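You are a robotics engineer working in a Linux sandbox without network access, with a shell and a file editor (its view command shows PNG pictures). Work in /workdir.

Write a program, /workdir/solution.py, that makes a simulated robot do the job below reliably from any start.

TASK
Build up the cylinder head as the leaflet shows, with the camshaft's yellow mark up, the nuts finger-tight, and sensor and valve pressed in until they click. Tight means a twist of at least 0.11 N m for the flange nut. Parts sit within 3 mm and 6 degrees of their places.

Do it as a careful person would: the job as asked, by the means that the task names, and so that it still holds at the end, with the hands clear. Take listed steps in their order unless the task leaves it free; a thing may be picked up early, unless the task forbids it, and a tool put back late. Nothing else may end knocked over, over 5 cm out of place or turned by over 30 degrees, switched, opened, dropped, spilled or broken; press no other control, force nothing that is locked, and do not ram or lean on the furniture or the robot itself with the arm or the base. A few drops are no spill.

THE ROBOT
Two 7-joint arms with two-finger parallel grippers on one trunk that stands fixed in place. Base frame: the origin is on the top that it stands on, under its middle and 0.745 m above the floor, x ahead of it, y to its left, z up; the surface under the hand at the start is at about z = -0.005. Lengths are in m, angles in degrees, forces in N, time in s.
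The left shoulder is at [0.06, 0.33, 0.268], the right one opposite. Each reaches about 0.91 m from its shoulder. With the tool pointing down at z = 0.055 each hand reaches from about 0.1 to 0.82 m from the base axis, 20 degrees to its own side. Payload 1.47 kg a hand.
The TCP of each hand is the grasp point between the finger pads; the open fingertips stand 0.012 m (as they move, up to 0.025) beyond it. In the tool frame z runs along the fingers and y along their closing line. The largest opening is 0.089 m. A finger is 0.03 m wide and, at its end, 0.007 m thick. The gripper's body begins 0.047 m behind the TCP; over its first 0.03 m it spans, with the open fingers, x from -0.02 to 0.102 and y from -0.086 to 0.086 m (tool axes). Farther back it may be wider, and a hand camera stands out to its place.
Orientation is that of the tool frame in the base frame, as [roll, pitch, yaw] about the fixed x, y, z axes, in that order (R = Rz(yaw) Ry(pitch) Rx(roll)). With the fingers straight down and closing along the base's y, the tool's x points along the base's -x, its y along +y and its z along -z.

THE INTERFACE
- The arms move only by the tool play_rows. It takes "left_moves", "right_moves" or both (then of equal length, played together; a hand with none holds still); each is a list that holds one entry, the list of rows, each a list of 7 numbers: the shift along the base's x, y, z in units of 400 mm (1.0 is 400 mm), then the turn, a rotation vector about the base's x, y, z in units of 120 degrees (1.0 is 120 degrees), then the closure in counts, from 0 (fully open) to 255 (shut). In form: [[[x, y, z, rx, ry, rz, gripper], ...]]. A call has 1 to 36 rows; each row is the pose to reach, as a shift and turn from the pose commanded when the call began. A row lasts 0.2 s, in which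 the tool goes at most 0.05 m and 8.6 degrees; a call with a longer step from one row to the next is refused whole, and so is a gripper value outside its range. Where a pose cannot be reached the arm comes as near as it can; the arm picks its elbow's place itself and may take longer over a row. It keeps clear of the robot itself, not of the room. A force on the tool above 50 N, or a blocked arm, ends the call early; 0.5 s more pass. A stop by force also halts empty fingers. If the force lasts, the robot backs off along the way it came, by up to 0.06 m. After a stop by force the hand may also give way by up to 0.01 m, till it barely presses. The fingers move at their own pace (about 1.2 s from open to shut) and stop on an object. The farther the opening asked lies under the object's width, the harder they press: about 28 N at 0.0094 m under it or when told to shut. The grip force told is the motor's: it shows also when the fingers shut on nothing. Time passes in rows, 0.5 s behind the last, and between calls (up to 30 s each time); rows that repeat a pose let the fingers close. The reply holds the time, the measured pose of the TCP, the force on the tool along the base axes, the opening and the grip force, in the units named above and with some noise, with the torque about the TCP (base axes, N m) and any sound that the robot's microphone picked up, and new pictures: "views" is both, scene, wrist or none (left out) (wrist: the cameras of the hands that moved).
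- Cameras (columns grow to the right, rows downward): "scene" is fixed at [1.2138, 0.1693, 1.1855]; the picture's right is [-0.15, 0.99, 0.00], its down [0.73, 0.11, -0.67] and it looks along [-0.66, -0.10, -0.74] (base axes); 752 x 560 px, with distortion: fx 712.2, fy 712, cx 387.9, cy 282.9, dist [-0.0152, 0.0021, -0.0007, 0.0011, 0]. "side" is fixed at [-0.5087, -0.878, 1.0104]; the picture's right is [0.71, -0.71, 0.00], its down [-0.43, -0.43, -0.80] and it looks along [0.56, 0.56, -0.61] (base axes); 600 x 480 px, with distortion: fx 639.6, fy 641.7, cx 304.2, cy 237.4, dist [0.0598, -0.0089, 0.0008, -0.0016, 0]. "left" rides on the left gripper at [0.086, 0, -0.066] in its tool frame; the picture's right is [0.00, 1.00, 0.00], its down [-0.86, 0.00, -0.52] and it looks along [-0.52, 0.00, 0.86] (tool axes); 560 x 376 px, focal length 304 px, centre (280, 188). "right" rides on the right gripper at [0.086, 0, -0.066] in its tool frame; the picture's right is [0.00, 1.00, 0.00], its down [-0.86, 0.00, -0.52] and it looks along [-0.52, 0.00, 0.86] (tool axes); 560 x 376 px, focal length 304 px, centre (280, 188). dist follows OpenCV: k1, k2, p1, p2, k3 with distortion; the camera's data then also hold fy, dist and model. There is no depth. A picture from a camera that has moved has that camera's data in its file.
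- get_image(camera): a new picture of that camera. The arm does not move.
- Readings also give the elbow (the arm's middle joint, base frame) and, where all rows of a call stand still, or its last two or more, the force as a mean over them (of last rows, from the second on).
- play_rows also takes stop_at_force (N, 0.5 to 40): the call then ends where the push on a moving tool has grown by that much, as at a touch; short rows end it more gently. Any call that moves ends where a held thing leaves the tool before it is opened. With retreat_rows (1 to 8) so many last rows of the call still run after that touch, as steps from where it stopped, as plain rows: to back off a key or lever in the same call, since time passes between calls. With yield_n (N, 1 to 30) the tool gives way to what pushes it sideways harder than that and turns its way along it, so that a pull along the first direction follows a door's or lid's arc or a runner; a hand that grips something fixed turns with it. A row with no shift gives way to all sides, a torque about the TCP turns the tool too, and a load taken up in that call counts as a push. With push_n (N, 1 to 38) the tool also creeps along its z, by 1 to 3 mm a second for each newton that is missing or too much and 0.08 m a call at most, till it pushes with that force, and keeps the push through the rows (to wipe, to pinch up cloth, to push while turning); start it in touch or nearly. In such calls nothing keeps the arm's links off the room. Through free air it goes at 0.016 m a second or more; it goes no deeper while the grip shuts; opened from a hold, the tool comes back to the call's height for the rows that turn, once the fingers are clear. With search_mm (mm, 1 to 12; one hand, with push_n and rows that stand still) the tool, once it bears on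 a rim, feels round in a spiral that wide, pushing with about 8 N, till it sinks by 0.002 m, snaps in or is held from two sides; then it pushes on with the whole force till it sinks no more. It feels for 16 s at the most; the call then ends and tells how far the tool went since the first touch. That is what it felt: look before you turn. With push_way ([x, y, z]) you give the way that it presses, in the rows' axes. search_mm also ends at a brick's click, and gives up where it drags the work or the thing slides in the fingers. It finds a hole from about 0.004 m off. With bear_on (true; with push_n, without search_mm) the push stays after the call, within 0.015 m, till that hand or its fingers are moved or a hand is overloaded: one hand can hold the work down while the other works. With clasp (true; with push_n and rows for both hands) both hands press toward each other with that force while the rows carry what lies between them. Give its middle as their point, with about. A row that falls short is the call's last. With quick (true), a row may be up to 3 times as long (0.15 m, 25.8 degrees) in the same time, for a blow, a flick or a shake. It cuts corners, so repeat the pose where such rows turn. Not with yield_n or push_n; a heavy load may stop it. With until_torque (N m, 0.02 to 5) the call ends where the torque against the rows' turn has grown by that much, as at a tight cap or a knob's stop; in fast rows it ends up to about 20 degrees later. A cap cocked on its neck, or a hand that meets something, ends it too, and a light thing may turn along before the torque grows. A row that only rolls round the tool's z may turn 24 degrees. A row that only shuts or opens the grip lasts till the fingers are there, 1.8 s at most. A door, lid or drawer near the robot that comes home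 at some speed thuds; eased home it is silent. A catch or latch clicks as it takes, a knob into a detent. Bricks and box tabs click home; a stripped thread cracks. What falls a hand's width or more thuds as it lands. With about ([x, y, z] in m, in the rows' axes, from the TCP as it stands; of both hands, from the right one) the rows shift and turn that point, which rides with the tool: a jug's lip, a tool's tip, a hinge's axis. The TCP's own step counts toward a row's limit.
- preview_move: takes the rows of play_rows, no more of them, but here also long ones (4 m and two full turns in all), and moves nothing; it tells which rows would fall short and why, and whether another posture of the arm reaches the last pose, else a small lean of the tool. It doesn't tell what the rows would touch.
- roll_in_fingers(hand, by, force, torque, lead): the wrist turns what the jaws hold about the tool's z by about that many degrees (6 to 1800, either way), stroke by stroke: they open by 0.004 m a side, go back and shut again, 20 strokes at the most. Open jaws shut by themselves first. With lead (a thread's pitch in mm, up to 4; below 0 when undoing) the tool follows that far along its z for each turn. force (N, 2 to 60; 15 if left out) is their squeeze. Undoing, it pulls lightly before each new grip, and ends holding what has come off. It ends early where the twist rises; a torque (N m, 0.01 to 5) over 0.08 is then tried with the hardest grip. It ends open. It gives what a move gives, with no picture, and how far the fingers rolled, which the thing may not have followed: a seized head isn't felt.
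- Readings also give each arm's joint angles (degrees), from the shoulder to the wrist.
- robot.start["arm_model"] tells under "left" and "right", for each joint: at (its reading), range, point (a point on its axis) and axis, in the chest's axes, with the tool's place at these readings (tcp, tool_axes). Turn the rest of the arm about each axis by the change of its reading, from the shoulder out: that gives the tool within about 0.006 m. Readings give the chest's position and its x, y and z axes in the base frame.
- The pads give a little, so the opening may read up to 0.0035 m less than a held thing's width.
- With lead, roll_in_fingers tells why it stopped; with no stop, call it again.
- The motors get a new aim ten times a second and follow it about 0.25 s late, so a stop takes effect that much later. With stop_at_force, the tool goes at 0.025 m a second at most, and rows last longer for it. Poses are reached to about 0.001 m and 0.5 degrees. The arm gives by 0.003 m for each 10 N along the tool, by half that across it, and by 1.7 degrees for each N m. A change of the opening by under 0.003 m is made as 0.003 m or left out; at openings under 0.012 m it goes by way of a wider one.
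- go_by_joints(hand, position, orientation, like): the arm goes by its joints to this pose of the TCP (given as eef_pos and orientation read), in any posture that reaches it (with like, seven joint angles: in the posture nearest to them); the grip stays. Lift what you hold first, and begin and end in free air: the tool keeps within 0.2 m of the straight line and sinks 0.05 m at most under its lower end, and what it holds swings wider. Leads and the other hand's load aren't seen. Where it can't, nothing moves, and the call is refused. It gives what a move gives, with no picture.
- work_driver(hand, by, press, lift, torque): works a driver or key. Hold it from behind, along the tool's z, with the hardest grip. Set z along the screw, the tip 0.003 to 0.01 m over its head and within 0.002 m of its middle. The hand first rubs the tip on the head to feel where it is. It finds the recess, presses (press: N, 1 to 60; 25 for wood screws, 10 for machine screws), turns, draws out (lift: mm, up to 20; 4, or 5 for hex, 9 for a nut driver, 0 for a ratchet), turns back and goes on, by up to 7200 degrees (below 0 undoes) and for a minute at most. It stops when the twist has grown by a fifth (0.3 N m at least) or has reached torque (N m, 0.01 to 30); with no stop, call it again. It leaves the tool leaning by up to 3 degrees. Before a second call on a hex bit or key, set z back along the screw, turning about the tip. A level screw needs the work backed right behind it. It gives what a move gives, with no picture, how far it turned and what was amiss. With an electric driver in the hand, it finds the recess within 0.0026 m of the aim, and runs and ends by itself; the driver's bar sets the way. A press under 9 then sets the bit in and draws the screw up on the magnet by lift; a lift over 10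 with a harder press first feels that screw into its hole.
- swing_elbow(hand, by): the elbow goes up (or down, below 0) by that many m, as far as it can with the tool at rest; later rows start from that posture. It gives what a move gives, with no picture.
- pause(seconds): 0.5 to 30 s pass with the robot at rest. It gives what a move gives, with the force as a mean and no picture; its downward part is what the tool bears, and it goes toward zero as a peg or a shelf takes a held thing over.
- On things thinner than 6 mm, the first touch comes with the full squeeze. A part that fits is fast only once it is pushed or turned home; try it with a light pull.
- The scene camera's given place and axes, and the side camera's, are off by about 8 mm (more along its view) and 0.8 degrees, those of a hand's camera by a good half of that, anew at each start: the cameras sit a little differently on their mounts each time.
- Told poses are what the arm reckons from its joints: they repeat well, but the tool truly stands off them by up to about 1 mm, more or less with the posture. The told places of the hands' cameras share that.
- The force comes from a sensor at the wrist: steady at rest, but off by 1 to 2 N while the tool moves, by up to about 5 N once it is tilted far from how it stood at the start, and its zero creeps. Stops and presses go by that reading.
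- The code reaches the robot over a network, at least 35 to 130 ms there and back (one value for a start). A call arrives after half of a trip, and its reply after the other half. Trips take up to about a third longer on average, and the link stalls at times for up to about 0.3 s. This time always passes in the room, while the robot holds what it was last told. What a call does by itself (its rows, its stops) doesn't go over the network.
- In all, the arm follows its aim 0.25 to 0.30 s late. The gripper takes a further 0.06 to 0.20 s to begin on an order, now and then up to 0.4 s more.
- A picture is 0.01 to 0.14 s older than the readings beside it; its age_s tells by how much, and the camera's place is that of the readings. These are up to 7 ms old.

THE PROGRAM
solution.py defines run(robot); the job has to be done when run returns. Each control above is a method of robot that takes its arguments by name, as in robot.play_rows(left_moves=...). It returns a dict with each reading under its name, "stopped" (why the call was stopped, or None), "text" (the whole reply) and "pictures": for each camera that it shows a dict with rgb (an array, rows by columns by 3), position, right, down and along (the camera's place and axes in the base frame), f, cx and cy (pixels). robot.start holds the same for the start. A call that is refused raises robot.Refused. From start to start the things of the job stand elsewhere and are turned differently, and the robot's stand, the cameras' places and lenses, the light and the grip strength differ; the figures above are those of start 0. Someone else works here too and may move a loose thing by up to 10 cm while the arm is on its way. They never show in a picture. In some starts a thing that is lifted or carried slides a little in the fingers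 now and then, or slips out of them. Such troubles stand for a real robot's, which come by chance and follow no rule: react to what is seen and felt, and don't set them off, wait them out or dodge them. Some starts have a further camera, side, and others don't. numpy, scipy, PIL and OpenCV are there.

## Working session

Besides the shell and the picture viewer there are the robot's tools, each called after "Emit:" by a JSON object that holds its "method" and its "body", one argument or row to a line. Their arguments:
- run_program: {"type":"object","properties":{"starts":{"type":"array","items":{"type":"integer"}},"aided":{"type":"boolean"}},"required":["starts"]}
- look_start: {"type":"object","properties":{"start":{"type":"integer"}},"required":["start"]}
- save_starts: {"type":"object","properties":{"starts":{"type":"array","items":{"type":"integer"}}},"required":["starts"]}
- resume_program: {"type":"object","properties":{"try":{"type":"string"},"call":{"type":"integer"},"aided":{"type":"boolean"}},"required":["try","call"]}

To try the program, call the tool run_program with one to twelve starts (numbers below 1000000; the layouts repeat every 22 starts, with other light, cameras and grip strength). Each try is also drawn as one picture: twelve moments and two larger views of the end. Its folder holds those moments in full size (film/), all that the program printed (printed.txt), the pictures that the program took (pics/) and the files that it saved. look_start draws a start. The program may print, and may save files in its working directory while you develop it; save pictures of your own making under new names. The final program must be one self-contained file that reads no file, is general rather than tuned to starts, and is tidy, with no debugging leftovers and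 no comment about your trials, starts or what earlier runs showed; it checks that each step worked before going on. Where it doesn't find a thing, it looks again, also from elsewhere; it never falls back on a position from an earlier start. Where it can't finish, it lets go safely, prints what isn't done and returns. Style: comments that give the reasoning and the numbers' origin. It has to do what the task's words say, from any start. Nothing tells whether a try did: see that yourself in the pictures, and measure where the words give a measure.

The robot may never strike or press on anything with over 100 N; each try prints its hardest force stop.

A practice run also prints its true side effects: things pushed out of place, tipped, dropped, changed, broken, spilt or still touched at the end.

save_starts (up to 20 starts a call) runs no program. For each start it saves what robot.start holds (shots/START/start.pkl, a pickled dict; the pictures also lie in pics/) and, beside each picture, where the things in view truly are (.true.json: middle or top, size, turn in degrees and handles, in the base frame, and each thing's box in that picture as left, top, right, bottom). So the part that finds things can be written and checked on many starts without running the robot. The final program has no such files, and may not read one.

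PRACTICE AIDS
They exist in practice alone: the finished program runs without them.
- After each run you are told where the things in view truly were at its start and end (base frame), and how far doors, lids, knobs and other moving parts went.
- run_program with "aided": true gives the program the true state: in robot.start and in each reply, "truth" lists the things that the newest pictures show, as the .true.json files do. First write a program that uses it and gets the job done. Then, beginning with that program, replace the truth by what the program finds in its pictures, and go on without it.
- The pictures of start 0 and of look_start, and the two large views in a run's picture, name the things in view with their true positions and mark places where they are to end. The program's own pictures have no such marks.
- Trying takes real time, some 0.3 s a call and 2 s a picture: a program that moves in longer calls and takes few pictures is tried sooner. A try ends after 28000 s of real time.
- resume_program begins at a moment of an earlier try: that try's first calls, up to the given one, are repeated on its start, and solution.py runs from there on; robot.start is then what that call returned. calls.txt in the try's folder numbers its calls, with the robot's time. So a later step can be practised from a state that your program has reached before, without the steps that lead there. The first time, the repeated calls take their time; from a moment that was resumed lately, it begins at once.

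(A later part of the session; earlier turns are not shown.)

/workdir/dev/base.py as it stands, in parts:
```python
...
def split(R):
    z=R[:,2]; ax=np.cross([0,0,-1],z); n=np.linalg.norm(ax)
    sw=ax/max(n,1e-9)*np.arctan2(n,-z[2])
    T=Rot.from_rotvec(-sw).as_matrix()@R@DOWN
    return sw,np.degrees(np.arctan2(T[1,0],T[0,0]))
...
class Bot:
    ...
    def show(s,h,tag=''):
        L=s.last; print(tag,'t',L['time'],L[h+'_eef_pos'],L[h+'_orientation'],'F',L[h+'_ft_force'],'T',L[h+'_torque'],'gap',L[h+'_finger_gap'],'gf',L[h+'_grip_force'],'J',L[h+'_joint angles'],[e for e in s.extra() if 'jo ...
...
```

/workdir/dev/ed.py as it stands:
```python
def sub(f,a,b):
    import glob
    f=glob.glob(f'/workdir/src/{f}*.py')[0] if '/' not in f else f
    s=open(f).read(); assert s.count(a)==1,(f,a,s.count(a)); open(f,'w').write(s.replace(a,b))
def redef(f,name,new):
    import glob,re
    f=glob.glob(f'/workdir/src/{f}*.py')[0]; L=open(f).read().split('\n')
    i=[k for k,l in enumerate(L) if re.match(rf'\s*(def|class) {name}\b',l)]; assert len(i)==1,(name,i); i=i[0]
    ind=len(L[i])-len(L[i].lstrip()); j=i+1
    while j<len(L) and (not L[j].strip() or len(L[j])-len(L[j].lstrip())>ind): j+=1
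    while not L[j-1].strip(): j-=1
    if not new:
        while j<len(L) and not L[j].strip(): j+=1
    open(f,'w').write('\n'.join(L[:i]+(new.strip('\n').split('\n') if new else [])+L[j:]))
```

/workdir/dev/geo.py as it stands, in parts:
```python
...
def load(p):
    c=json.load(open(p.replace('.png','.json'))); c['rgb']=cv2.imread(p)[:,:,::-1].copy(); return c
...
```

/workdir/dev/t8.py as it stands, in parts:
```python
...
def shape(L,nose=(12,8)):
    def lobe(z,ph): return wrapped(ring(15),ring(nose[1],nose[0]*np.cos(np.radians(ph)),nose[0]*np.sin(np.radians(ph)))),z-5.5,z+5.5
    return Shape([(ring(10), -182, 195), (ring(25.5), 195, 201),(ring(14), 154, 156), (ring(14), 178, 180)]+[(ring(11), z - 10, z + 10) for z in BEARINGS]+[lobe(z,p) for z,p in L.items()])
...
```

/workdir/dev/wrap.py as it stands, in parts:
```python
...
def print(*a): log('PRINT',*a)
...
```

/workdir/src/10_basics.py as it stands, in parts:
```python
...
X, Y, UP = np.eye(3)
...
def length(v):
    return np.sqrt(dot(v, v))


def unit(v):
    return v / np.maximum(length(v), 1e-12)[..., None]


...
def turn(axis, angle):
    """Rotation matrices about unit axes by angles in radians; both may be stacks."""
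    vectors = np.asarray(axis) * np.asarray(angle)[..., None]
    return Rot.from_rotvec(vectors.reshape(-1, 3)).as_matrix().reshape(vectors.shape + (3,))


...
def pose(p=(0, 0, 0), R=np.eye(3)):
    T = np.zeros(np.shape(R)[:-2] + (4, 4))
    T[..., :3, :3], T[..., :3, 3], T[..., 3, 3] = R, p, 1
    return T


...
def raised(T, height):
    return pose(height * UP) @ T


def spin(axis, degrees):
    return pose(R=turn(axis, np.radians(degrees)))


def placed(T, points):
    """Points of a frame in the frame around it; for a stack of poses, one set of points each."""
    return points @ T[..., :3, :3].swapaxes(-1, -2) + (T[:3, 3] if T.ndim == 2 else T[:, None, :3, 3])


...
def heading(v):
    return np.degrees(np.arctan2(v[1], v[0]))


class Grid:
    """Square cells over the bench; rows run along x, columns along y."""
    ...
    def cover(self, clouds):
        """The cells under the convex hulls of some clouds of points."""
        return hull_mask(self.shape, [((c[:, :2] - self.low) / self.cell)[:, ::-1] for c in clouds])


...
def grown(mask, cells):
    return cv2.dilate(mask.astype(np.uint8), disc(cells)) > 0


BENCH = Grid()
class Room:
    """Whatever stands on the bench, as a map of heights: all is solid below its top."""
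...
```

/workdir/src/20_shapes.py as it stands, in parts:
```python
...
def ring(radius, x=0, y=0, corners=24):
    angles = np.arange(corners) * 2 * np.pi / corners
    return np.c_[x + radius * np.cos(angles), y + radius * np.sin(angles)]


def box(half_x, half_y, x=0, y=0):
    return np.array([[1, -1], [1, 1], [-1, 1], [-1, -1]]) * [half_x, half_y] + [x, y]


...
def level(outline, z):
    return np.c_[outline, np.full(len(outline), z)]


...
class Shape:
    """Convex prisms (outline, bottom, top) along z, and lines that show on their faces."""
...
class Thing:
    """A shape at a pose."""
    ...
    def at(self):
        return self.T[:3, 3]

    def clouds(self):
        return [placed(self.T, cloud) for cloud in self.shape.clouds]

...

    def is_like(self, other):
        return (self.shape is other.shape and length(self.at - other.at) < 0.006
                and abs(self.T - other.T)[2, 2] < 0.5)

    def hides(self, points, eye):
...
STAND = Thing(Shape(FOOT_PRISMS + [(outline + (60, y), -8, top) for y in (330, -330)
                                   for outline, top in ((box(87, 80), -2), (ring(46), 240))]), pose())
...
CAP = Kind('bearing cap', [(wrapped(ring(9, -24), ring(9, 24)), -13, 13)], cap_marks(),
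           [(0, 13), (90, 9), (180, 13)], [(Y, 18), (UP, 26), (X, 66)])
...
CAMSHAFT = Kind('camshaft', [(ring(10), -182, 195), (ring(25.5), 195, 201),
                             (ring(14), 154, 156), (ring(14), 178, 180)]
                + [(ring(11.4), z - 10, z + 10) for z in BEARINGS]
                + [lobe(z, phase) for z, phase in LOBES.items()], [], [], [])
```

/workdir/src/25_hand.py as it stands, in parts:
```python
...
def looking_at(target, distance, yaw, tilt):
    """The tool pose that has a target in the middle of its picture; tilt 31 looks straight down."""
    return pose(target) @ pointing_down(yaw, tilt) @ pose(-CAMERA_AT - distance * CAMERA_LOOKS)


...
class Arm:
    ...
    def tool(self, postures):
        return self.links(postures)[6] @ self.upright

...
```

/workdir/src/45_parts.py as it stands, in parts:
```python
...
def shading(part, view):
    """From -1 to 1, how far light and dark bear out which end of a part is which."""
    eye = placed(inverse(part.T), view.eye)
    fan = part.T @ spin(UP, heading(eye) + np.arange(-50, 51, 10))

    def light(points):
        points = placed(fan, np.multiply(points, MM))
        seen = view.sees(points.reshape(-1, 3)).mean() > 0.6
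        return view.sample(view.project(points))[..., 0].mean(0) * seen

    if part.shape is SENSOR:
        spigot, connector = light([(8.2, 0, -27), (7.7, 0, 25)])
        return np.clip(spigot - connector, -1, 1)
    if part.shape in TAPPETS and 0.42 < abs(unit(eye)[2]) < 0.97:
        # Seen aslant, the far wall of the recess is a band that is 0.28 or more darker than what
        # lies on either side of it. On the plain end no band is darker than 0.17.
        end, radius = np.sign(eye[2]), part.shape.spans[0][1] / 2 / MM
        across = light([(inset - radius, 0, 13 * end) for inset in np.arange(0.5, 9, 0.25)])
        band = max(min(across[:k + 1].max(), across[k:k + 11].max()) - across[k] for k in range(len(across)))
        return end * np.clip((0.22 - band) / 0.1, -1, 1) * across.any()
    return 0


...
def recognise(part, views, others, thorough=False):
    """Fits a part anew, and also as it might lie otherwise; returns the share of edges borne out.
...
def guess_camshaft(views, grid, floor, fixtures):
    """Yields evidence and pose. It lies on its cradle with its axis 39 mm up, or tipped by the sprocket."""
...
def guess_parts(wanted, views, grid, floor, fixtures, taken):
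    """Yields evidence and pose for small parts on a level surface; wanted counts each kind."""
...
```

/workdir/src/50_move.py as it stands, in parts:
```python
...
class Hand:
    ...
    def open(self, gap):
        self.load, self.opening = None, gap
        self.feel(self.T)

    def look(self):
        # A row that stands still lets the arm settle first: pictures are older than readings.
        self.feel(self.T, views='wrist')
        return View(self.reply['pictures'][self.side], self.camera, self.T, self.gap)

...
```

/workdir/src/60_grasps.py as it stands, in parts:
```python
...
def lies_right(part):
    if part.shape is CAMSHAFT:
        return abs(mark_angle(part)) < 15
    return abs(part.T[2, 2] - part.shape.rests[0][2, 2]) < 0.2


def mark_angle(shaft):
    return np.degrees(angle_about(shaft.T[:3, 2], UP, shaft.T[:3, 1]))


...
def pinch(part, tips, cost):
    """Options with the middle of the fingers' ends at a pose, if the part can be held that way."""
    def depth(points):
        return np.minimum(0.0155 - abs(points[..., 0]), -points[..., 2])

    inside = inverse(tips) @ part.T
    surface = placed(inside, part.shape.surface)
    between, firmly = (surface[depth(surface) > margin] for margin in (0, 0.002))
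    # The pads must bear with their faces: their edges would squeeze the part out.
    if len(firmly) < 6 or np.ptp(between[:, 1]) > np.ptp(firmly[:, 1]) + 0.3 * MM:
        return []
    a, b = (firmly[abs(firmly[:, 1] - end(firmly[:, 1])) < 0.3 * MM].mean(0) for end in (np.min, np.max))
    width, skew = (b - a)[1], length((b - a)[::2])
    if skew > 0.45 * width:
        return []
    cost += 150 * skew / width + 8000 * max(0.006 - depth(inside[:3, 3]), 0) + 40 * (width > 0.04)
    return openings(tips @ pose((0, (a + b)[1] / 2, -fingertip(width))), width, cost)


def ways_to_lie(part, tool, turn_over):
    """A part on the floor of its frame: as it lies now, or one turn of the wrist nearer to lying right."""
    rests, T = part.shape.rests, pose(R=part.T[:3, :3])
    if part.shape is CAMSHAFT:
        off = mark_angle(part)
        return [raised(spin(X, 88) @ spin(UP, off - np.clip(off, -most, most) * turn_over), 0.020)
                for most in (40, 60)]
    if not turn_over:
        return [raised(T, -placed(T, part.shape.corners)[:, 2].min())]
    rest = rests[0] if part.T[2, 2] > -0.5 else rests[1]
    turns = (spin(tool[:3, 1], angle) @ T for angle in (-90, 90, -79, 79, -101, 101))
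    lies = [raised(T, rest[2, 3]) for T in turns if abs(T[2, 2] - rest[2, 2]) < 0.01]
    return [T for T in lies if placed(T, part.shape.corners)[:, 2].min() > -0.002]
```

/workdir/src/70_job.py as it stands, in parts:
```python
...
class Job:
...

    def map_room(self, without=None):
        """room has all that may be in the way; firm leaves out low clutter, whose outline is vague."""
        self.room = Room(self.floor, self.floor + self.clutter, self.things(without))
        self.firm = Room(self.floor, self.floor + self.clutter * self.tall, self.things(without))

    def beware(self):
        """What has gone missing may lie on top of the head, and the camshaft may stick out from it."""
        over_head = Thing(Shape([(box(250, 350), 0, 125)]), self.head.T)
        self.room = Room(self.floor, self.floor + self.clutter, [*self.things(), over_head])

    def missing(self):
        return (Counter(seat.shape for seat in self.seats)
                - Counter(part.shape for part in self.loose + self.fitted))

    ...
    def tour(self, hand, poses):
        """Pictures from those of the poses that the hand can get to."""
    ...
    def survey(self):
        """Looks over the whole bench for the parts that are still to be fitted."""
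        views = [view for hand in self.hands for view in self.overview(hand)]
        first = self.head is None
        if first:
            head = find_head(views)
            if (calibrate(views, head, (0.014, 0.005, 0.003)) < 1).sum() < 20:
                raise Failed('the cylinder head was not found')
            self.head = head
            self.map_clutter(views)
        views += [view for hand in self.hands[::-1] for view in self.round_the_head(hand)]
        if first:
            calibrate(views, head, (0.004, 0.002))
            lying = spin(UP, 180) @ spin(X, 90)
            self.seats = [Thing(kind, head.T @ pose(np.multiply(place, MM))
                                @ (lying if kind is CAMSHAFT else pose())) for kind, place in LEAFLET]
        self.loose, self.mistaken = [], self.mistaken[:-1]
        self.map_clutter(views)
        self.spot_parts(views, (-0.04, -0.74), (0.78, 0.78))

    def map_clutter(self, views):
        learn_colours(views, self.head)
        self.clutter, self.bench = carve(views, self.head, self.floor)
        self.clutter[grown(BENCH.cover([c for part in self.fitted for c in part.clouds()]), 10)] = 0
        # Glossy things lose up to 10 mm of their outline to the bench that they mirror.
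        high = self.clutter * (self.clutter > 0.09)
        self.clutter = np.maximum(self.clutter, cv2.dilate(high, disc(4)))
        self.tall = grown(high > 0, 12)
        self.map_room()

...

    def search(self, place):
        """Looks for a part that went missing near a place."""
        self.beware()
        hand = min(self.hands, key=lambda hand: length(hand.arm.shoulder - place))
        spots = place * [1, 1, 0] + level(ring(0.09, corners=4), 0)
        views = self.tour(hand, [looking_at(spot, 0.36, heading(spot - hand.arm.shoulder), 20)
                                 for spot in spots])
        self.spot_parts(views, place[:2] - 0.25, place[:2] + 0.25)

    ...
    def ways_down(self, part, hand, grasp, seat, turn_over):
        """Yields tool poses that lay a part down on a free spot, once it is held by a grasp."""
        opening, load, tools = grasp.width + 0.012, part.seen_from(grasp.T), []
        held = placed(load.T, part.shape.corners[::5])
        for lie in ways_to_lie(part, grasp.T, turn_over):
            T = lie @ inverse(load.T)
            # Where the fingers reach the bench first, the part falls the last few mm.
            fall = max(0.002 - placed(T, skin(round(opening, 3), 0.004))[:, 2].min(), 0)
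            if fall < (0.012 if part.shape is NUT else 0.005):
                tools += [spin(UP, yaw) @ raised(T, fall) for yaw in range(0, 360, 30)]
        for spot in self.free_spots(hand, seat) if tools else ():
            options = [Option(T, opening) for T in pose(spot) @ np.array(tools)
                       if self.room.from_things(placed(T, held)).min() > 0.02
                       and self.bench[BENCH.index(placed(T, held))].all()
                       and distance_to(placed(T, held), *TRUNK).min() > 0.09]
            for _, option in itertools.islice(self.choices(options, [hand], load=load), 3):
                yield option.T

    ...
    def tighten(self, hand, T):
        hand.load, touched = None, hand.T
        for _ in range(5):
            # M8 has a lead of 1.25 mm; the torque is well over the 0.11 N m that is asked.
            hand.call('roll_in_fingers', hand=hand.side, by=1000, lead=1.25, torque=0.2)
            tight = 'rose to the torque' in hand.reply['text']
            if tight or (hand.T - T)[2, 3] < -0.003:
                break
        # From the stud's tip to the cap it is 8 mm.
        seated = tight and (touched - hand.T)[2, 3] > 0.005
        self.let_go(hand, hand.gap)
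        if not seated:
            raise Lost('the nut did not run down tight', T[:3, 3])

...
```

View /workdir/v/m.png

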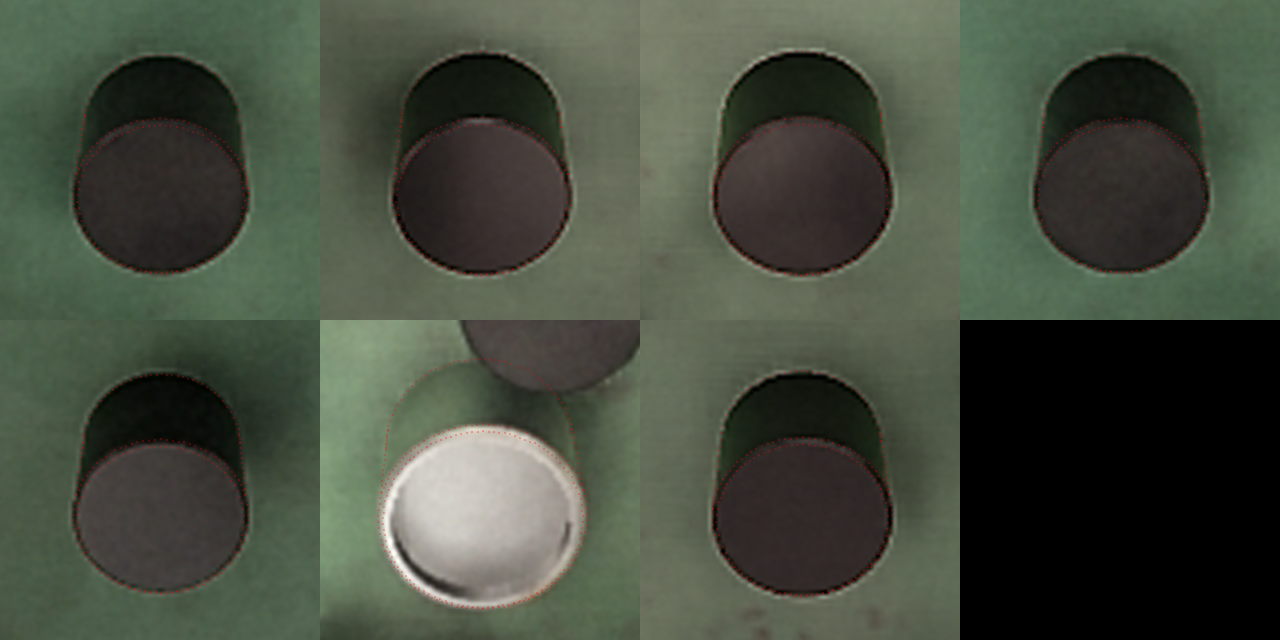

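```bash
cd /workdir; cat > /tmp/c.py <<'E'
import pickle,numpy as np
R=[r for r in pickle.load(open('/tmp/prof.pkl','rb')) if .42<r[2]<.97 and r[3]<.3]
ins=np.arange(-1,9,.25)
for s in(.5,.75,1,1.25,1.5):
  for cut in(0,1,3):
    out={0:[],180:[]}
    for t,P,c,d,n in R:
        a=P[cut:13-cut].mean(0)[ins>=s]
        out[t].append(max(min(a[:k+1].max(),a[k:k+11].max())-a[k] for k in range(len(a))))
    print(s,cut,'plain',np.sort(out[0])[-5:].round(2),'hollow',np.sort(out[180])[:6].round(2),len(out[180]))
E
timeout 100 python /tmp/c.py
```

```text
0.5 0 plain [0.21 0.25 0.3  0.31 0.48] hollow [0.27 0.32 0.39 0.46 0.52 0.52] 20
0.5 1 plain [0.21 0.26 0.28 0.31 0.49] hollow [0.31 0.31 0.42 0.5  0.52 0.57] 20
0.5 3 plain [0.21 0.24 0.29 0.31 0.54] hollow [0.22 0.26 0.34 0.48 0.53 0.61] 20
0.75 0 plain [0.14 0.15 0.15 0.15 0.17] hollow [0.27 0.32 0.39 0.46 0.52 0.52] 20
0.75 1 plain [0.15 0.16 0.16 0.17 0.17] hollow [0.31 0.31 0.42 0.5  0.52 0.57] 20
0.75 3 plain [0.17 0.18 0.2  0.26 0.29] hollow [0.22 0.26 0.34 0.48 0.53 0.61] 20
1 0 plain [0.11 0.11 0.13 0.13 0.14] hollow [0.27 0.32 0.39 0.46 0.52 0.52] 20
1 1 plain [0.12 0.12 0.13 0.14 0.14] hollow [0.31 0.31 0.42 0.5  0.52 0.57] 20
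1 3 plain [0.13 0.14 0.14 0.14 0.15] hollow [0.22 0.26 0.34 0.48 0.53 0.61] 20
1.25 0 plain [0.06 0.06 0.07 0.07 0.07] hollow [0.27 0.32 0.39 0.46 0.52 0.52] 20
1.25 1 plain [0.06 0.06 0.06 0.08 0.1 ] hollow [0.31 0.31 0.42 0.5  0.52 0.57] 20
1.25 3 plain [0.07 0.07 0.08 0.11 0.14] hollow [0.22 0.26 0.34 0.48 0.53 0.61] 20
1.5 0 plain [0.04 0.04 0.04 0.05 0.05] hollow [0.27 0.32 0.39 0.41 0.46 0.52] 20
1.5 1 plain [0.04 0.05 0.05 0.05 0.05] hollow [0.31 0.31 0.42 0.46 0.5  0.52] 20
1.5 3 plain [0.05 0.05 0.05 0.06 0.08] hollow [0.22 0.26 0.34 0.48 0.53 0.53] 20
```

```bash
cd /workdir; cat > /tmp/e.py <<'E'
exec(open('dev/ed.py').read())
sub('45',"np.arange(0.5, 9, 0.25)","np.arange(1.4, 9, 0.25)")
sub('45',"is 0.28 or more darker","is 0.3 or more darker")
sub('45',"darker than 0.17.","darker than 0.1.")
sub('45',"(0.22 - band)","(0.18 - band)")
redef('20','is_like','''
    def is_like(self, other):
        return self.shape is other.shape and length((self.at - other.at)[:2]) < 0.008
''')
sub('60',"cost += 150 * skew / width + 8000","cost += 10000 * skew + 8000")
redef('60','ways_to_lie','''
def ways_to_lie(part, tool, turn_over):
    """A part at rest on the floor of its frame: much as it lies now, or a quarter turn nearer to right."""
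    rests, T, lies = part.shape.rests, pose(R=part.T[:3, :3]), []
    if part.shape is CAMSHAFT:
        off = mark_angle(part)
        return [raised(spin(X, 88) @ spin(UP, off - np.clip(off, -most, most) * turn_over), 0.020)
                for most in (40, 60)]
    rest = min(rests, key=lambda rest: abs(rest - T)[2, 2])
    if turn_over:
        rest = rests[1] if rest[2, 2] < -0.9 else rests[0]
    rolls = spin(UP, np.arange(0, 360, 180 if part.shape is CAP else 3))
    for turned in spin(tool[:3, 1], (0, -90, 90) if turn_over else (0,)) @ T:
        top = max(placed(turned @ rolls, rest[2:3, :3])[:, 0], key=lambda way: way[2])
        if top[2] > 0.7:
            lie = pose(R=turn(unit(np.cross(top, UP)), np.arccos(min(top[2], 1)))) @ turned
            lies.append(raised(lie, -placed(lie, part.shape.corners)[:, 2].min()))
    return lies
''')
redef('70','beware','')
redef('70','map_room','''
    def map_room(self, without=None):
        """room has all that may be in the way; firm leaves out low clutter, whose outline is vague."""
        things = self.things(without)
        if self.missing()[CAMSHAFT] and not any(hand.load for hand in self.hands):
            # A camshaft that has gone missing may lie across the head and stick out from it.
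            things.append(Thing(Shape([(box(250, 350), 0, 125)]), self.head.T))
        self.room = Room(self.floor, self.floor + self.clutter, things)
        self.firm = Room(self.floor, self.floor + self.clutter * self.tall, things)
''')
sub('70','''        self.loose, self.mistaken = [], self.mistaken[:-1]
        self.map_clutter(views)
''','''        self.map_clutter(views)
''')
sub('70','''        self.clutter[grown(BENCH.cover([c for part in self.fitted for c in part.clouds()]), 10)] = 0
''','''        self.clutter[grown(BENCH.cover([c for part in self.fitted for c in part.clouds()]), 10)] = 0
        for part in self.loose:
            self.single_out(part)
''')
redef('70','spot_parts','''
    def single_out(self, part):
        """Takes a part out of the clutter, since its shape is known."""
        self.clutter[grown(BENCH.cover(part.clouds()), 5) & (self.clutter < 0.09)] = 0

    def guesses(self, views, low, high):
        """Where the missing parts might lie, on the bench or the deck, the most evident first."""
        fixtures, wanted = [self.head, STAND, *self.fitted], self.missing()
        deck, *others = [cloud for thing in self.things() for cloud in thing.clouds()]
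        deck, taken = BENCH.cover([deck]), BENCH.cover(others)
        levels = [(self.floor, deck | ~self.bench | (self.tall & (self.clutter > 0.045)))]
        guesses = []
        for z, off_level in levels + [(self.head.at[2], ~deck)] * (self.picked_at is not None):
            if wanted[CAMSHAFT]:
                guesses += [(100 * share, shaft) for share, shaft in
                            guess_camshaft(views, Grid(cell=0.003), z, fixtures) if share > 0.35]
            guesses += guess_parts(wanted, views, Grid(low, high), z, fixtures, taken | off_level)
        guesses.sort(key=lambda guess: -guess[0] / 3**sum(map(guess[1].is_like, self.mistaken)))
        return [part for evidence, part in guesses if evidence > 0.05]

    def spot_parts(self, views, low, high):
        """Adds to the loose parts those missing ones that the views show.

        What lies in an unusual way, or is sought after a setback, has to stand a close look.
        """
        found, rejected = np.zeros(BENCH.shape, bool), []
        for guess in self.guesses(views, low, high):
            if (not self.missing()[guess.shape] or found[BENCH.cover(guess.clouds())].mean() > 0.25
                    or any(map(guess.is_like, rejected))):
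                continue
            part = copy.copy(guess)
            evident = part.shape is CAMSHAFT or (lies_right(part) and not self.setbacks)
            if evident or (len(rejected) < 4 and self.inspect(part)):
                self.loose.append(part)
                self.single_out(part)
                found |= BENCH.cover(part.clouds())
            elif len(rejected) < 4:
                rejected.append(guess)
        self.mistaken += rejected
        self.map_room()

    def look_around(self, place, poses):
        """Pictures with the hand that is nearer to a place; the poses have x pointing away from it."""
        hand = min(self.hands, key=lambda hand: length(hand.arm.shoulder - place) - 0.1 * (hand is self.at_work))
        self.map_room()
        return self.tour(hand, pose(place) @ spin(UP, heading(place - hand.arm.shoulder)) @ poses)

    def inspect(self, part):
        """Looks at a part from all round to learn how it lies; returns whether it is there at all."""
        views = self.look_around(part.at, [looking_at((0, 0, 0), 0.17, yaw, 0) @ pose(-0.015 * X)
                                           for yaw in (-135, -45, 45, 135)])
        return recognise(part, views, self.things(part), thorough=True) > 0.3
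''')
redef('70','search','''
    def search(self, place):
        """Looks for a part that went missing near a place."""
        views = self.look_around(place * [1, 1, 0], [looking_at(spot, 0.36, 0, 20)
                                                     for spot in level(ring(0.09, corners=4), 0)])
        self.spot_parts(views, place[:2] - 0.25, place[:2] + 0.25)
''')
E
python /tmp/e.py; grep -n "beware\|mistaken" src/70_job.py; grep -h -B3 -A1 'slipped out' runs/0{29,34,35}*/log.txt | grep -v '^--' | cut -c1-150 | head -70
```

```text
23:        self.mistaken, self.barred, self.picked_at = [], [], None
136:        guesses.sort(key=lambda guess: -guess[0] / 3**sum(map(guess[1].is_like, self.mistaken)))
157:        self.mistaken += rejected
308:        self.mistaken.append(part)
370:            self.beware()
[314 c186] pick exhaust tappet [254.8, 188.8, 10.1] left yaw -0 lean 0 w 26.0 open 38.0
[322 c192]    recognise exhaust tappet v044 share 0.70 moved [0.2, 0.3, 0.0] 0.0 deg 
[330 c199]    play_rows {} z 81.8 F [0.5, 0.0, 0.0] stopped in row 5 (left hand): the held thing left the tool; the comman
[330 c199] PRINT Setback: the exhaust tappet slipped out of the fingers.
[330 c199] search [255.1, 189.1, 53.9]
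[920 c465]    refused go_by_joints it found no way there; nothing from [-41.0, -35.0, 20.0, 118.0, -70.0, 25.0, -41.0] to [-8.0, -52.0, 26.0, 105.0, 1
[926 c467]    refused go_by_joints it found no way there; nothing from [73.0, 2.0, -6.0, 112.0, 5.0, 102.0, -85.0] to [-8.0, -52.0, 26.0, 105.0, 14.0,
[927 c468]    go_by_joints {} z 201.6 F [-0.5, -0.2, -2.0] stopped (left hand): the held thing left the tool; the commanded pose 
[927 c468] PRINT Setback: the camshaft slipped out of the fingers.
[927 c468] search [153.2, 28.2, 189.7]
[228 c131] pick inlet tappet [280.0, 411.3, 10.9] left yaw 135 lean 0 w 30.0 open 42.0
[237 c136]    recognise inlet tappet v040 share 0.61 moved [0.3, 0.2, 0.0] 0.0 deg 
[245 c143]    play_rows {} z 106.0 F [-0.2, 0.2, 0.5] stopped in row 7 (left hand): the held thing left the tool; the comman
[245 c143] PRINT Setback: the inlet tappet slipped out of the fingers.
[245 c143] search [280.8, 411.8, 78.3]
[259 c154] pick inlet tappet [448.5, -56.9, 10.9] left yaw -30 lean 0 w 30.0 open 42.0
[269 c159]    recognise inlet tappet v045 share 0.70 moved [0.0, -0.6, 0.0] 0.0 deg 
[277 c166]    play_rows {} z 89.5 F [-0.1, 0.4, -0.1] stopped in row 5 (left hand): the held thing left the tool; the comman
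[277 c166] PRINT Setback: the inlet tappet slipped out of the fingers.
[277 c166] search [448.5, -57.7, 61.8]
[245 c114]    refused go_by_joints it found no way there; nothing from [22.0, -20.0, -20.0, 140.0, 118.0, -24.0, -29.0] to [35.0, 14.0, -6.0, 89.0, 37
[245 c114]    refused go_by_joints it found no way there; nothing from [22.0, -20.0, -20.0, 140.0, 118.0, -24.0, -29.0] to [-45.0, -20.0, -4.0, 112.0,
[247 c115]    go_by_joints {} z 491.3 F [-0.1, -0.1, 1.9] stopped (left hand): the held thing left the tool; the commanded pose  heard: thud
[247 c115] PRINT Setback: the inlet tappet slipped out of the fingers.
[247 c115] search [617.7, 380.0, 483.5]
[259 c160] pick inlet tappet [487.1, 337.1, 6.3] left yaw 90 lean 0 w 30.0 open 42.0
[266 c165]    recognise inlet tappet v040 share 0.62 moved [-0.3, -0.5, 0.0] 0.0 deg 
[276 c172]    play_rows {} z 109.3 F [0.1, -0.4, -0.4] stopped in row 7 (left hand): the held thing left the tool; the comman
[276 c172] PRINT Setback: the inlet tappet slipped out of the fingers.
[276 c172] search [487.3, 336.1, 81.6]
[599 c335]    refused go_by_joints it found no way there; nothing from [34.0, -24.0, -34.0, 110.0, 111.0, -20.0, -79.0] to [67.0, -22.0, -15.0, 108.0,
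[602 c337]    refused go_by_joints it found no way there; nothing from [26.0, -22.0, -16.0, 124.0, 108.0, -24.0, -58.0] to [64.0, -21.0, -7.0, 113.0, 
[604 c338]    go_by_joints {} z 373.5 F [0.1, -0.4, 0.1] stopped (left hand): the held thing left the tool; the commanded pose  heard: thud
[604 c338] PRINT Setback: the exhaust tappet slipped out of the fingers.
[604 c338] search [358.1, 594.0, 356.3]
[681 c377]    refused go_by_joints it found no way there; nothing from [110.0, -35.0, -16.0, 145.0, 170.0, -69.0, -50.0] to [14.0, -27.0, -7.0, 123.0,
[683 c378]    refused go_by_joints it found no way there; nothing from [109.0, -30.0, -17.0, 154.0, 169.0, -56.0, -50.0] to [14.0, -25.0, -8.0, 127.0,
[684 c379]    go_by_joints {} z 179.6 F [0.6, -0.6, 0.8] stopped (left hand): the held thing left the tool; the commanded pose  heard: thud
[684 c379] PRINT Setback: the exhaust tappet slipped out of the fingers.
[684 c379] search [121.4, 164.8, 151.7]
[143 c77] pick inlet tappet [332.9, 346.4, 6.3] left yaw -135 lean 0 w 30.0 open 42.0
[183 c84]    recognise inlet tappet v032 share 0.60 moved [-0.1, -0.3, 0.0] 0.0 deg 
[192 c91]    play_rows {} z 74.0 F [0.5, 0.5, 0.2] stopped in row 4 (left hand): the held thing left the tool; the comman
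[192 c91] PRINT Setback: the inlet tappet slipped out of the fingers.
[192 c91] search [332.8, 346.0, 46.3]
[449 c257]    gap 0.0255
[454 c260]    OTHER POSTURE [18.0, 13.0, -1.0, 96.0, 1.0, 71.0, 133.0] [54.0, 17.0, -2.0, 96.0, 1.0, 68.0, 143.0]
[454 c260]    go_by_joints {} z 252.1 F [3.6, 10.2, -0.3] stopped (left hand): the held thing left the tool; the commanded pose  heard: thud
[454 c260] PRINT Setback: the exhaust tappet slipped out of the fingers.
[454 c260] search [580.6, 164.5, 224.3]
[1040 c624]    gap 0.018
[1040 c624] lay_down [422.4, -244.7, 26.3] yaw 31 lean 0
[1049 c630]    play_rows {'stop_at_force': 5} z 105.2 F [-0.3, -0.4, -0.4] stopped in row 8 (right hand): the held thing left the tool; the comma hear
[1049 c630] PRINT Setback: the bearing cap slipped out of the fingers.
[1049 c630] search [429.4, -240.0, 85.3]
[1251 c746] pick bearing cap [590.0, 120.0, 6.4] left yaw 12 lean 0 w 18.0 open 30.0
[1256 c751]    recognise bearing cap v106 share 0.65 moved [0.6, 0.6, 0.0] 0.2 deg 
[1267 c758]    play_rows {} z 74.7 F [0.5, 0.6, 0.1] stopped in row 4 (left hand): the held thing left the tool; the comman
[1267 c758] PRINT Setback: the bearing cap slipped out of the fingers.
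[1267 c758] search [590.4, 120.6, 46.7]
[1300 c782]    gap 0.018
[1305 c784]    OTHER POSTURE [37.0, 21.0, 1.0, 82.0, -0.0, 77.0, -47.0] [52.0, 22.0, 2.0, 84.0, -1.0, 74.0, -124.0]
[1305 c784]    go_by_joints {} z 272.7 F [-1.2, -0.3, -0.9] stopped (left hand): the held thing left the tool; the commanded pose  heard: thud
[1305 c784] PRINT Setback: the bearing cap slipped out of the fingers.
[1305 c784] search [520.5, -27.0, 244.7]
[2471 c1036]    gap 0.0133
[2476 c1038]    OTHER POSTURE [35.0, -19.0, 4.0, 138.0, 3.0, 61.0, -20.0] [25.0, -12.0, 1.0, 124.0, 0.0, 68.0, 25.0]
[2476 c1038]    go_by_joints {} z 217.2 F [0.4, -2.0, 1.1] stopped (right hand): the held thing left the tool; the commanded pose heard: thud
[2476 c1038] PRINT Setback: the flange nut slipped out of the fingers.
[2476 c1038] search [338.6, -91.5, 194.8]
```

```bash
cd /workdir; grep -h -B1 'roll_in' runs/034_start9/moves.txt | grep -v '^--' | sed 's/J\[.*\] //; s/play_rows//; s/roll_in_fingers/ROLL/' | cut -c1-175 | head -24; for s in 12 14 18; do grep -h -B1 'roll_in' runs/034_start$s/moves.txt | grep play_rows | sed 's/J\[.*//; s/play_rows//' | cut -c1-175; done
```

```text
475 755.8  right {'stop_at_force': 5} p[356.4, 84.0, 201.8] o[-179.9, -0.4, -1.2] F[0.7, -0.4, 0.3] M[0.07, -0.01, -0.02] g0.0131 stopped in row 9 (right hand): the force on t
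476 816.8 ROLL right {'by': 1000} p[357.0, 83.7, 198.3] o[179.7, -0.5, -101.4] F[0.3, -0.7, 0.0] M[0.1, 0.04, -0.02] g0.0212 None []
477 876.0 ROLL right {'by': 1000} p[357.2, 83.7, 195.2] o[179.2, 0.2, -101.7] F[0.5, -0.9, -0.1] M[0.13, 0.08, -0.01] g0.0212 None []
478 918.6 ROLL right {'by': 1000} p[356.9, 84.2, 194.2] o[-179.6, 0.0, 112.8] F[0.4, -0.9, 0.4] M[0.15, 0.06, -0.03] g0.0203 the twist at the wrist rose to the torque asked fo
502 947.4  right {'stop_at_force': 5} p[404.3, 82.7, 202.4] o[180.0, -0.1, 178.7] F[0.8, -1.0, 0.8] M[0.13, 0.11, -0.04] g0.0128 stopped in row 8 (right hand): the force on th
503 1000.2 ROLL right {'by': 1000} p[404.7, 82.2, 198.2] o[-179.8, 0.1, -102.1] F[0.8, -0.5, 0.4] M[0.07, 0.12, -0.03] g0.0212 None []
504 1059.2 ROLL right {'by': 1000} p[404.6, 82.2, 194.9] o[-179.4, -0.7, -102.4] F[0.4, -0.3, 0.2] M[0.04, 0.05, -0.02] g0.0212 None []
505 1093.5 ROLL right {'by': 1000} p[404.7, 82.9, 193.6] o[179.7, -0.1, 45.4] F[0.2, -0.1, 0.1] M[0.01, 0.02, -0.02] g0.0203 the twist at the wrist rose to the torque asked fo
553 1163.9  right {'stop_at_force': 5} p[362.5, 250.9, 202.2] o[179.8, -0.1, -1.5] F[3.4, 1.2, -2.1] M[0.15, 0.06, 0.0] g0.0128 stopped in row 6 (right hand): the force on the
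554 1225.5 ROLL right {'by': 1000} p[362.1, 251.1, 199.0] o[179.6, 0.3, -101.7] F[0.7, -0.4, -0.2] M[0.05, 0.11, -0.01] g0.0212 None []
555 1294.2 ROLL right {'by': 1000} p[361.5, 250.1, 195.8] o[-178.8, 0.4, -22.1] F[1.4, -0.9, 0.5] M[0.13, 0.2, -0.01] g0.0212 None []
556 1317.7 ROLL right {'by': 1000} p[361.7, 250.1, 195.1] o[-179.0, -0.4, 54.2] F[1.2, -0.5, -0.1] M[0.08, 0.18, -0.01] g0.0203 the twist at the wrist rose to the torque asked
605 1394.3  left {'stop_at_force': 5} p[409.3, 249.6, 202.5] o[180.0, 0.1, -1.6] F[1.7, -0.1, -0.9] M[-0.02, 0.18, 0.0] g0.0128 stopped in row 6 (left hand): the force on the 
606 1457.1 ROLL left {'by': 1000} p[409.1, 249.5, 199.4] o[179.5, 0.8, -101.9] F[1.5, 0.1, -1.1] M[0.01, 0.23, 0.0] g0.0212 None []
607 1519.3 ROLL left {'by': 1000} p[408.8, 248.9, 195.4] o[178.7, -0.3, 157.6] F[1.6, 0.0, -1.5] M[0.02, 0.25, 0.01] g0.0212 None []
608 1543.4 ROLL left {'by': 1000} p[409.4, 249.5, 194.6] o[179.5, 1.0, -134.5] F[1.7, 0.1, -1.6] M[0.01, 0.26, 0.0] g0.0203 the twist at the wrist rose to the torque asked for
654 1611.8  left {'stop_at_force': 5} p[351.4, -83.3, 203.5] o[-180.0, -0.1, -16.6] F[1.9, -0.1, -1.2] M[0.0, 0.22, -0.01] g0.0128 stopped in row 7 (left hand): the force on t
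655 1673.0 ROLL left {'by': 1000} p[351.2, -82.8, 199.4] o[-179.9, 0.2, -117.5] F[1.6, 0.2, -1.5] M[-0.02, 0.25, 0.0] g0.0212 None []
656 1734.4 ROLL left {'by': 1000} p[351.3, -83.2, 196.3] o[-179.9, 0.9, 142.4] F[1.8, 0.0, -1.2] M[0.01, 0.26, 0.0] g0.0212 None []
657 1758.5 ROLL left {'by': 1000} p[351.5, -82.0, 195.1] o[-179.3, 0.2, -141.3] F[1.7, 0.1, -1.6] M[0.0, 0.26, 0.0] g0.0203 the twist at the wrist rose to the torque asked for
706 1834.3  right {'stop_at_force': 5} p[399.5, -84.4, 203.2] o[-179.8, 0.1, 178.5] F[3.1, 1.3, -2.9] M[0.17, 0.1, -0.02] g0.0131 stopped in row 6 (right hand): the force on t
707 1856.1 ROLL right {'by': 1000} p[396.7, -85.3, 204.1] o[179.7, 0.3, 58.3] F[0.6, -0.6, 0.6] M[0.1, 0.09, -0.02] g0.0 the grip shut on nothing ['heard: thud']
708 1858.2 ROLL right {'by': 1000} p[396.7, -85.3, 204.1] o[179.7, 0.3, 58.3] F[0.6, -0.7, 0.6] M[0.11, 0.1, -0.01] g0.0 the jaws are shut, and hold nothing []
709 1860.3 ROLL right {'by': 1000} p[396.7, -85.4, 204.1] o[179.7, 0.3, 58.3] F[0.6, -0.7, 0.5] M[0.1, 0.1, -0.01] g0.0 the jaws are shut, and hold nothing []
526 806.9  right {'stop_at_force': 5} p[363.5, -24.3, 198.4] o[-179.9, 0.1, -2.5] F[0.8, 0.0, -2.5] M[0.06, 0.01, 0.0] g0.0127 
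553 998.4  right {'stop_at_force': 5} p[411.0, -26.2, 199.0] o[-179.8, -0.1, 162.5] F[0.0, -0.4, -0.6] M[0.03, 0.05, -0.03] g0.0127 
580 1180.2  right {'stop_at_force': 5} p[371.3, 142.6, 199.3] o[179.9, 0.1, 176.9] F[0.3, 0.4, 0.2] M[0.03, 0.05, -0.02] g0.0127 
630 1398.7  right {'stop_at_force': 5} p[419.5, 140.7, 197.5] o[-180.0, 0.0, 177.3] F[0.2, 0.2, 0.1] M[-0.03, 0.03, -0.02] g0.0127 
680 1608.9  right {'stop_at_force': 5} p[355.4, -190.8, 198.2] o[179.9, 0.1, -2.5] F[0.4, 0.0, 0.1] M[0.07, 0.04, -0.02] g0.0132 
727 1829.1  right {'stop_at_force': 5} p[404.4, -193.1, 198.2] o[179.9, -0.1, -2.5] F[0.7, -0.4, -0.1] M[0.12, 0.03, -0.03] g0.0127 
533 860.7  right {'stop_at_force': 5} p[376.7, 112.8, 195.0] o[-180.0, 0.0, -11.3] F[0.3, 0.8, 0.6] M[-0.11, -0.01, -0.01] g0.0128 
559 1053.0  right {'stop_at_force': 5} p[424.1, 115.9, 195.1] o[179.9, 0.2, -176.4] F[0.0, 0.6, 0.4] M[-0.05, -0.01, -0.03] g0.0131 
590 1243.1  left {'stop_at_force': 5} p[366.3, 279.3, 195.2] o[179.8, -0.2, 4.0] F[0.5, -0.2, 0.9] M[-0.02, 0.07, 0.0] g0.0128 
617 1423.8  left {'stop_at_force': 5} p[413.6, 282.3, 195.7] o[179.7, -0.1, 3.5] F[-0.3, -0.5, 1.3] M[0.0, 0.02, 0.0] g0.0128 
665 1642.6  left {'stop_at_force': 5} p[388.3, -54.2, 195.7] o[180.0, -0.1, 3.8] F[0.2, -0.5, 1.4] M[0.04, 0.0, 0.0] g0.0131 
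720 1894.1  right {'stop_at_force': 5} p[435.1, -50.9, 194.9] o[-179.9, 0.0, -176.3] F[-0.1, 0.3, 1.0] M[-0.05, 0.01, -0.01] g0.0128 
901 1506.8  right {'stop_at_force': 5} p[376.2, 21.3, 196.8] o[-180.0, 0.2, -178.5] F[-0.2, -0.3, 0.1] M[0.12, -0.14, 0.0] g0.0129 
928 1682.5  right {'stop_at_force': 5} p[423.9, 22.4, 196.0] o[180.0, -0.1, -178.6] F[0.4, 0.6, -3.6] M[0.25, -0.03, -0.01] g0.0129 
955 1875.4  right {'stop_at_force': 5} p[371.7, 188.5, 196.6] o[-179.9, -0.1, 1.5] F[-0.1, -1.5, 0.1] M[0.19, -0.08, 0.0] g0.0129 
987 2088.3  left {'stop_at_force': 5} p[420.4, 189.4, 196.9] o[179.8, 0.0, 1.5] F[0.1, 0.8, 0.3] M[-0.18, -0.01, 0.01] g0.0129 
1016 2293.2  right {'stop_at_force': 5} p[380.8, -145.7, 196.5] o[-179.9, 0.1, 1.6] F[-0.7, -1.5, 0.3] M[0.18, -0.15, 0.02] g0.0129 
```

```bash
cd /workdir; python - <<'E'
import re,glob
for f in sorted(glob.glob('runs/034*/moves.txt')):
    L=open(f).read().split('\n')
    for a,b in zip(L,L[1:]):
        if 'roll_in' in b and 'roll_in' not in a:
            J=lambda l:eval(re.search(r'J(\[.*?\])',l)[1]); P=lambda l:eval(re.search(r' p(\[.*?\])',l)[1])
            print(f[5:16],J(a)[6],J(b)[6],'dt %.0f'%(float(b.split()[1])-float(a.split()[1])),[round(x-y,1) for x,y in zip(P(b),P(a))],end=' | ')
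    print()
E
sed -n '705,709p' runs/034_start9/calls.txt | cut -c1-600
```

```text
034_start12 48 146 dt 61 [0.3, 1.2, -0.8] | 034_start12 -122 -20 dt 62 [0.3, 0.0, -3.1] | 034_start12 -120 153 dt 54 [0.5, -0.1, -3.9] | 034_start12 -124 147 dt 52 [-0.2, 0.3, -3.7] | 034_start12 27 114 dt 61 [0.8, -0.1, -3.6] | 034_start12 24 117 dt 62 [-0.4, 0.1, -4.1] | 
034_start14 66 156 dt 62 [-0.4, 0.1, -3.4] | 034_start14 -132 145 dt 52 [0.1, -0.4, -3.3] | 034_start14 13 -69 dt 62 [-0.6, -0.8, -3.0] | 034_start14 11 -77 dt 62 [0.1, -0.3, -4.2] | 034_start14 54 -45 dt 62 [-1.3, -0.1, -4.0] | 034_start14 -147 134 dt 53 [-0.7, -0.4, -4.6] | 
034_start18 -131 148 dt 52 [0.2, 0.0, -3.9] | 034_start18 -136 144 dt 52 [0.6, 0.0, -2.9] | 034_start18 58 157 dt 61 [0.3, -0.9, -3.8] | 034_start18 23 -76 dt 62 [-0.5, 0.4, -5.2] | 034_start18 28 116 dt 61 [0.2, 0.2, -4.5] | 
034_start9/ 56 157 dt 61 [0.6, -0.3, -3.5] | 034_start9/ -128 152 dt 53 [0.4, -0.5, -4.2] | 034_start9/ 64 161 dt 62 [-0.4, 0.2, -3.2] | 034_start9/ 11 -76 dt 63 [-0.2, -0.1, -3.1] | 034_start9/ 39 -59 dt 61 [-0.2, 0.5, -4.1] | 034_start9/ -142 -23 dt 22 [-2.8, -0.9, 0.9] | 
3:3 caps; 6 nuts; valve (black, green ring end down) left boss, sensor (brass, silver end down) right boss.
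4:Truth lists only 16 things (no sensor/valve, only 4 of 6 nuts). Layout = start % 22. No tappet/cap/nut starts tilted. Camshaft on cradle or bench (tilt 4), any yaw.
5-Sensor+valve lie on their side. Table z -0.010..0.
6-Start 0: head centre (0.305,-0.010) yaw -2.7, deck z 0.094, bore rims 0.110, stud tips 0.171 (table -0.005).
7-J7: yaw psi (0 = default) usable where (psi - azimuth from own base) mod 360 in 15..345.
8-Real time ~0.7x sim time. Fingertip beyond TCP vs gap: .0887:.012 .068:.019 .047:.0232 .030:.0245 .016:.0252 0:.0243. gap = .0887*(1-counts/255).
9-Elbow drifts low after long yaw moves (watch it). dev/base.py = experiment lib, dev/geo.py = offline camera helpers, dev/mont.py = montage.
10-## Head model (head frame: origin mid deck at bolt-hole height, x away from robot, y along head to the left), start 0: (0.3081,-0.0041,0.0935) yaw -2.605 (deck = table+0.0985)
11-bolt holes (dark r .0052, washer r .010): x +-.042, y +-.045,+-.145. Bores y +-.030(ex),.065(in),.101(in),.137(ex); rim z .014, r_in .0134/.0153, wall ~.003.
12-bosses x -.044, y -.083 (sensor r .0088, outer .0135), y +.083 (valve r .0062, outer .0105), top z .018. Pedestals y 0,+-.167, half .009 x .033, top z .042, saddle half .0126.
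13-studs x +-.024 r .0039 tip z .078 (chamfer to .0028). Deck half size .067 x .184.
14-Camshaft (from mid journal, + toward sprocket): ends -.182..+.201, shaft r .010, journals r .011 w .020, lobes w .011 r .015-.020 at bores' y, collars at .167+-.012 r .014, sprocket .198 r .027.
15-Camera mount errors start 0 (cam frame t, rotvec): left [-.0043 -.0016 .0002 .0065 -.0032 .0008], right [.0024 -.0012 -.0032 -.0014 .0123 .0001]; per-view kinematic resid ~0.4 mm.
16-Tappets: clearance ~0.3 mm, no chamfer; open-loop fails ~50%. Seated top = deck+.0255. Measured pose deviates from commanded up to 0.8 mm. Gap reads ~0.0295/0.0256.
--
29:Run 013: nut (truth yaw = direction of a corner... gap .015 when closing along psi=yaw+90 mod 60; flats 13), tips 4 mm above table; nut sinks 2.2 mm on stud tip before touch; roll_in_fingers lead 1.25 needs ~2170 deg (7.5 mm), 8.5 s/stroke, 160 s a nut; ends 'stopped: the twist at the wrist rose to the torque asked for' (line in text). Seated nut centre z = deck+.0745.
30-Run 014 (call 209): close pictures of sensor/valve. Resume replay costs ~0.55x sim time the first time. Tappets are buckets (hollow underside) -> after a drop, which end is up matters.
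31-Sensor (mm along spigot dir): connector -30..-17.3 d15.5, body +-17.3 d27, spigot 17.3..34.7 d16.5; valve nipple -23.6..-11.1 d15.3, body +-11.1 d21.5, spigot ..29 d11.8; ring 4-5 mm from shoulder; spigots chamfered.
--
45:Run 034: edge share alone confuses sensor ends (14), cap upside down (18 v097), tappet upside down (18 v043; shallow recess), nut on side (tilt 95). Truth has 'tilt' -> always check it at the end.
705 1832.6 s play_rows
706 1834.3 s play_rows
707 1856.1 s roll_in_fingers
708 1858.2 s roll_in_fingers
709 1860.3 s roll_in_fingers
```

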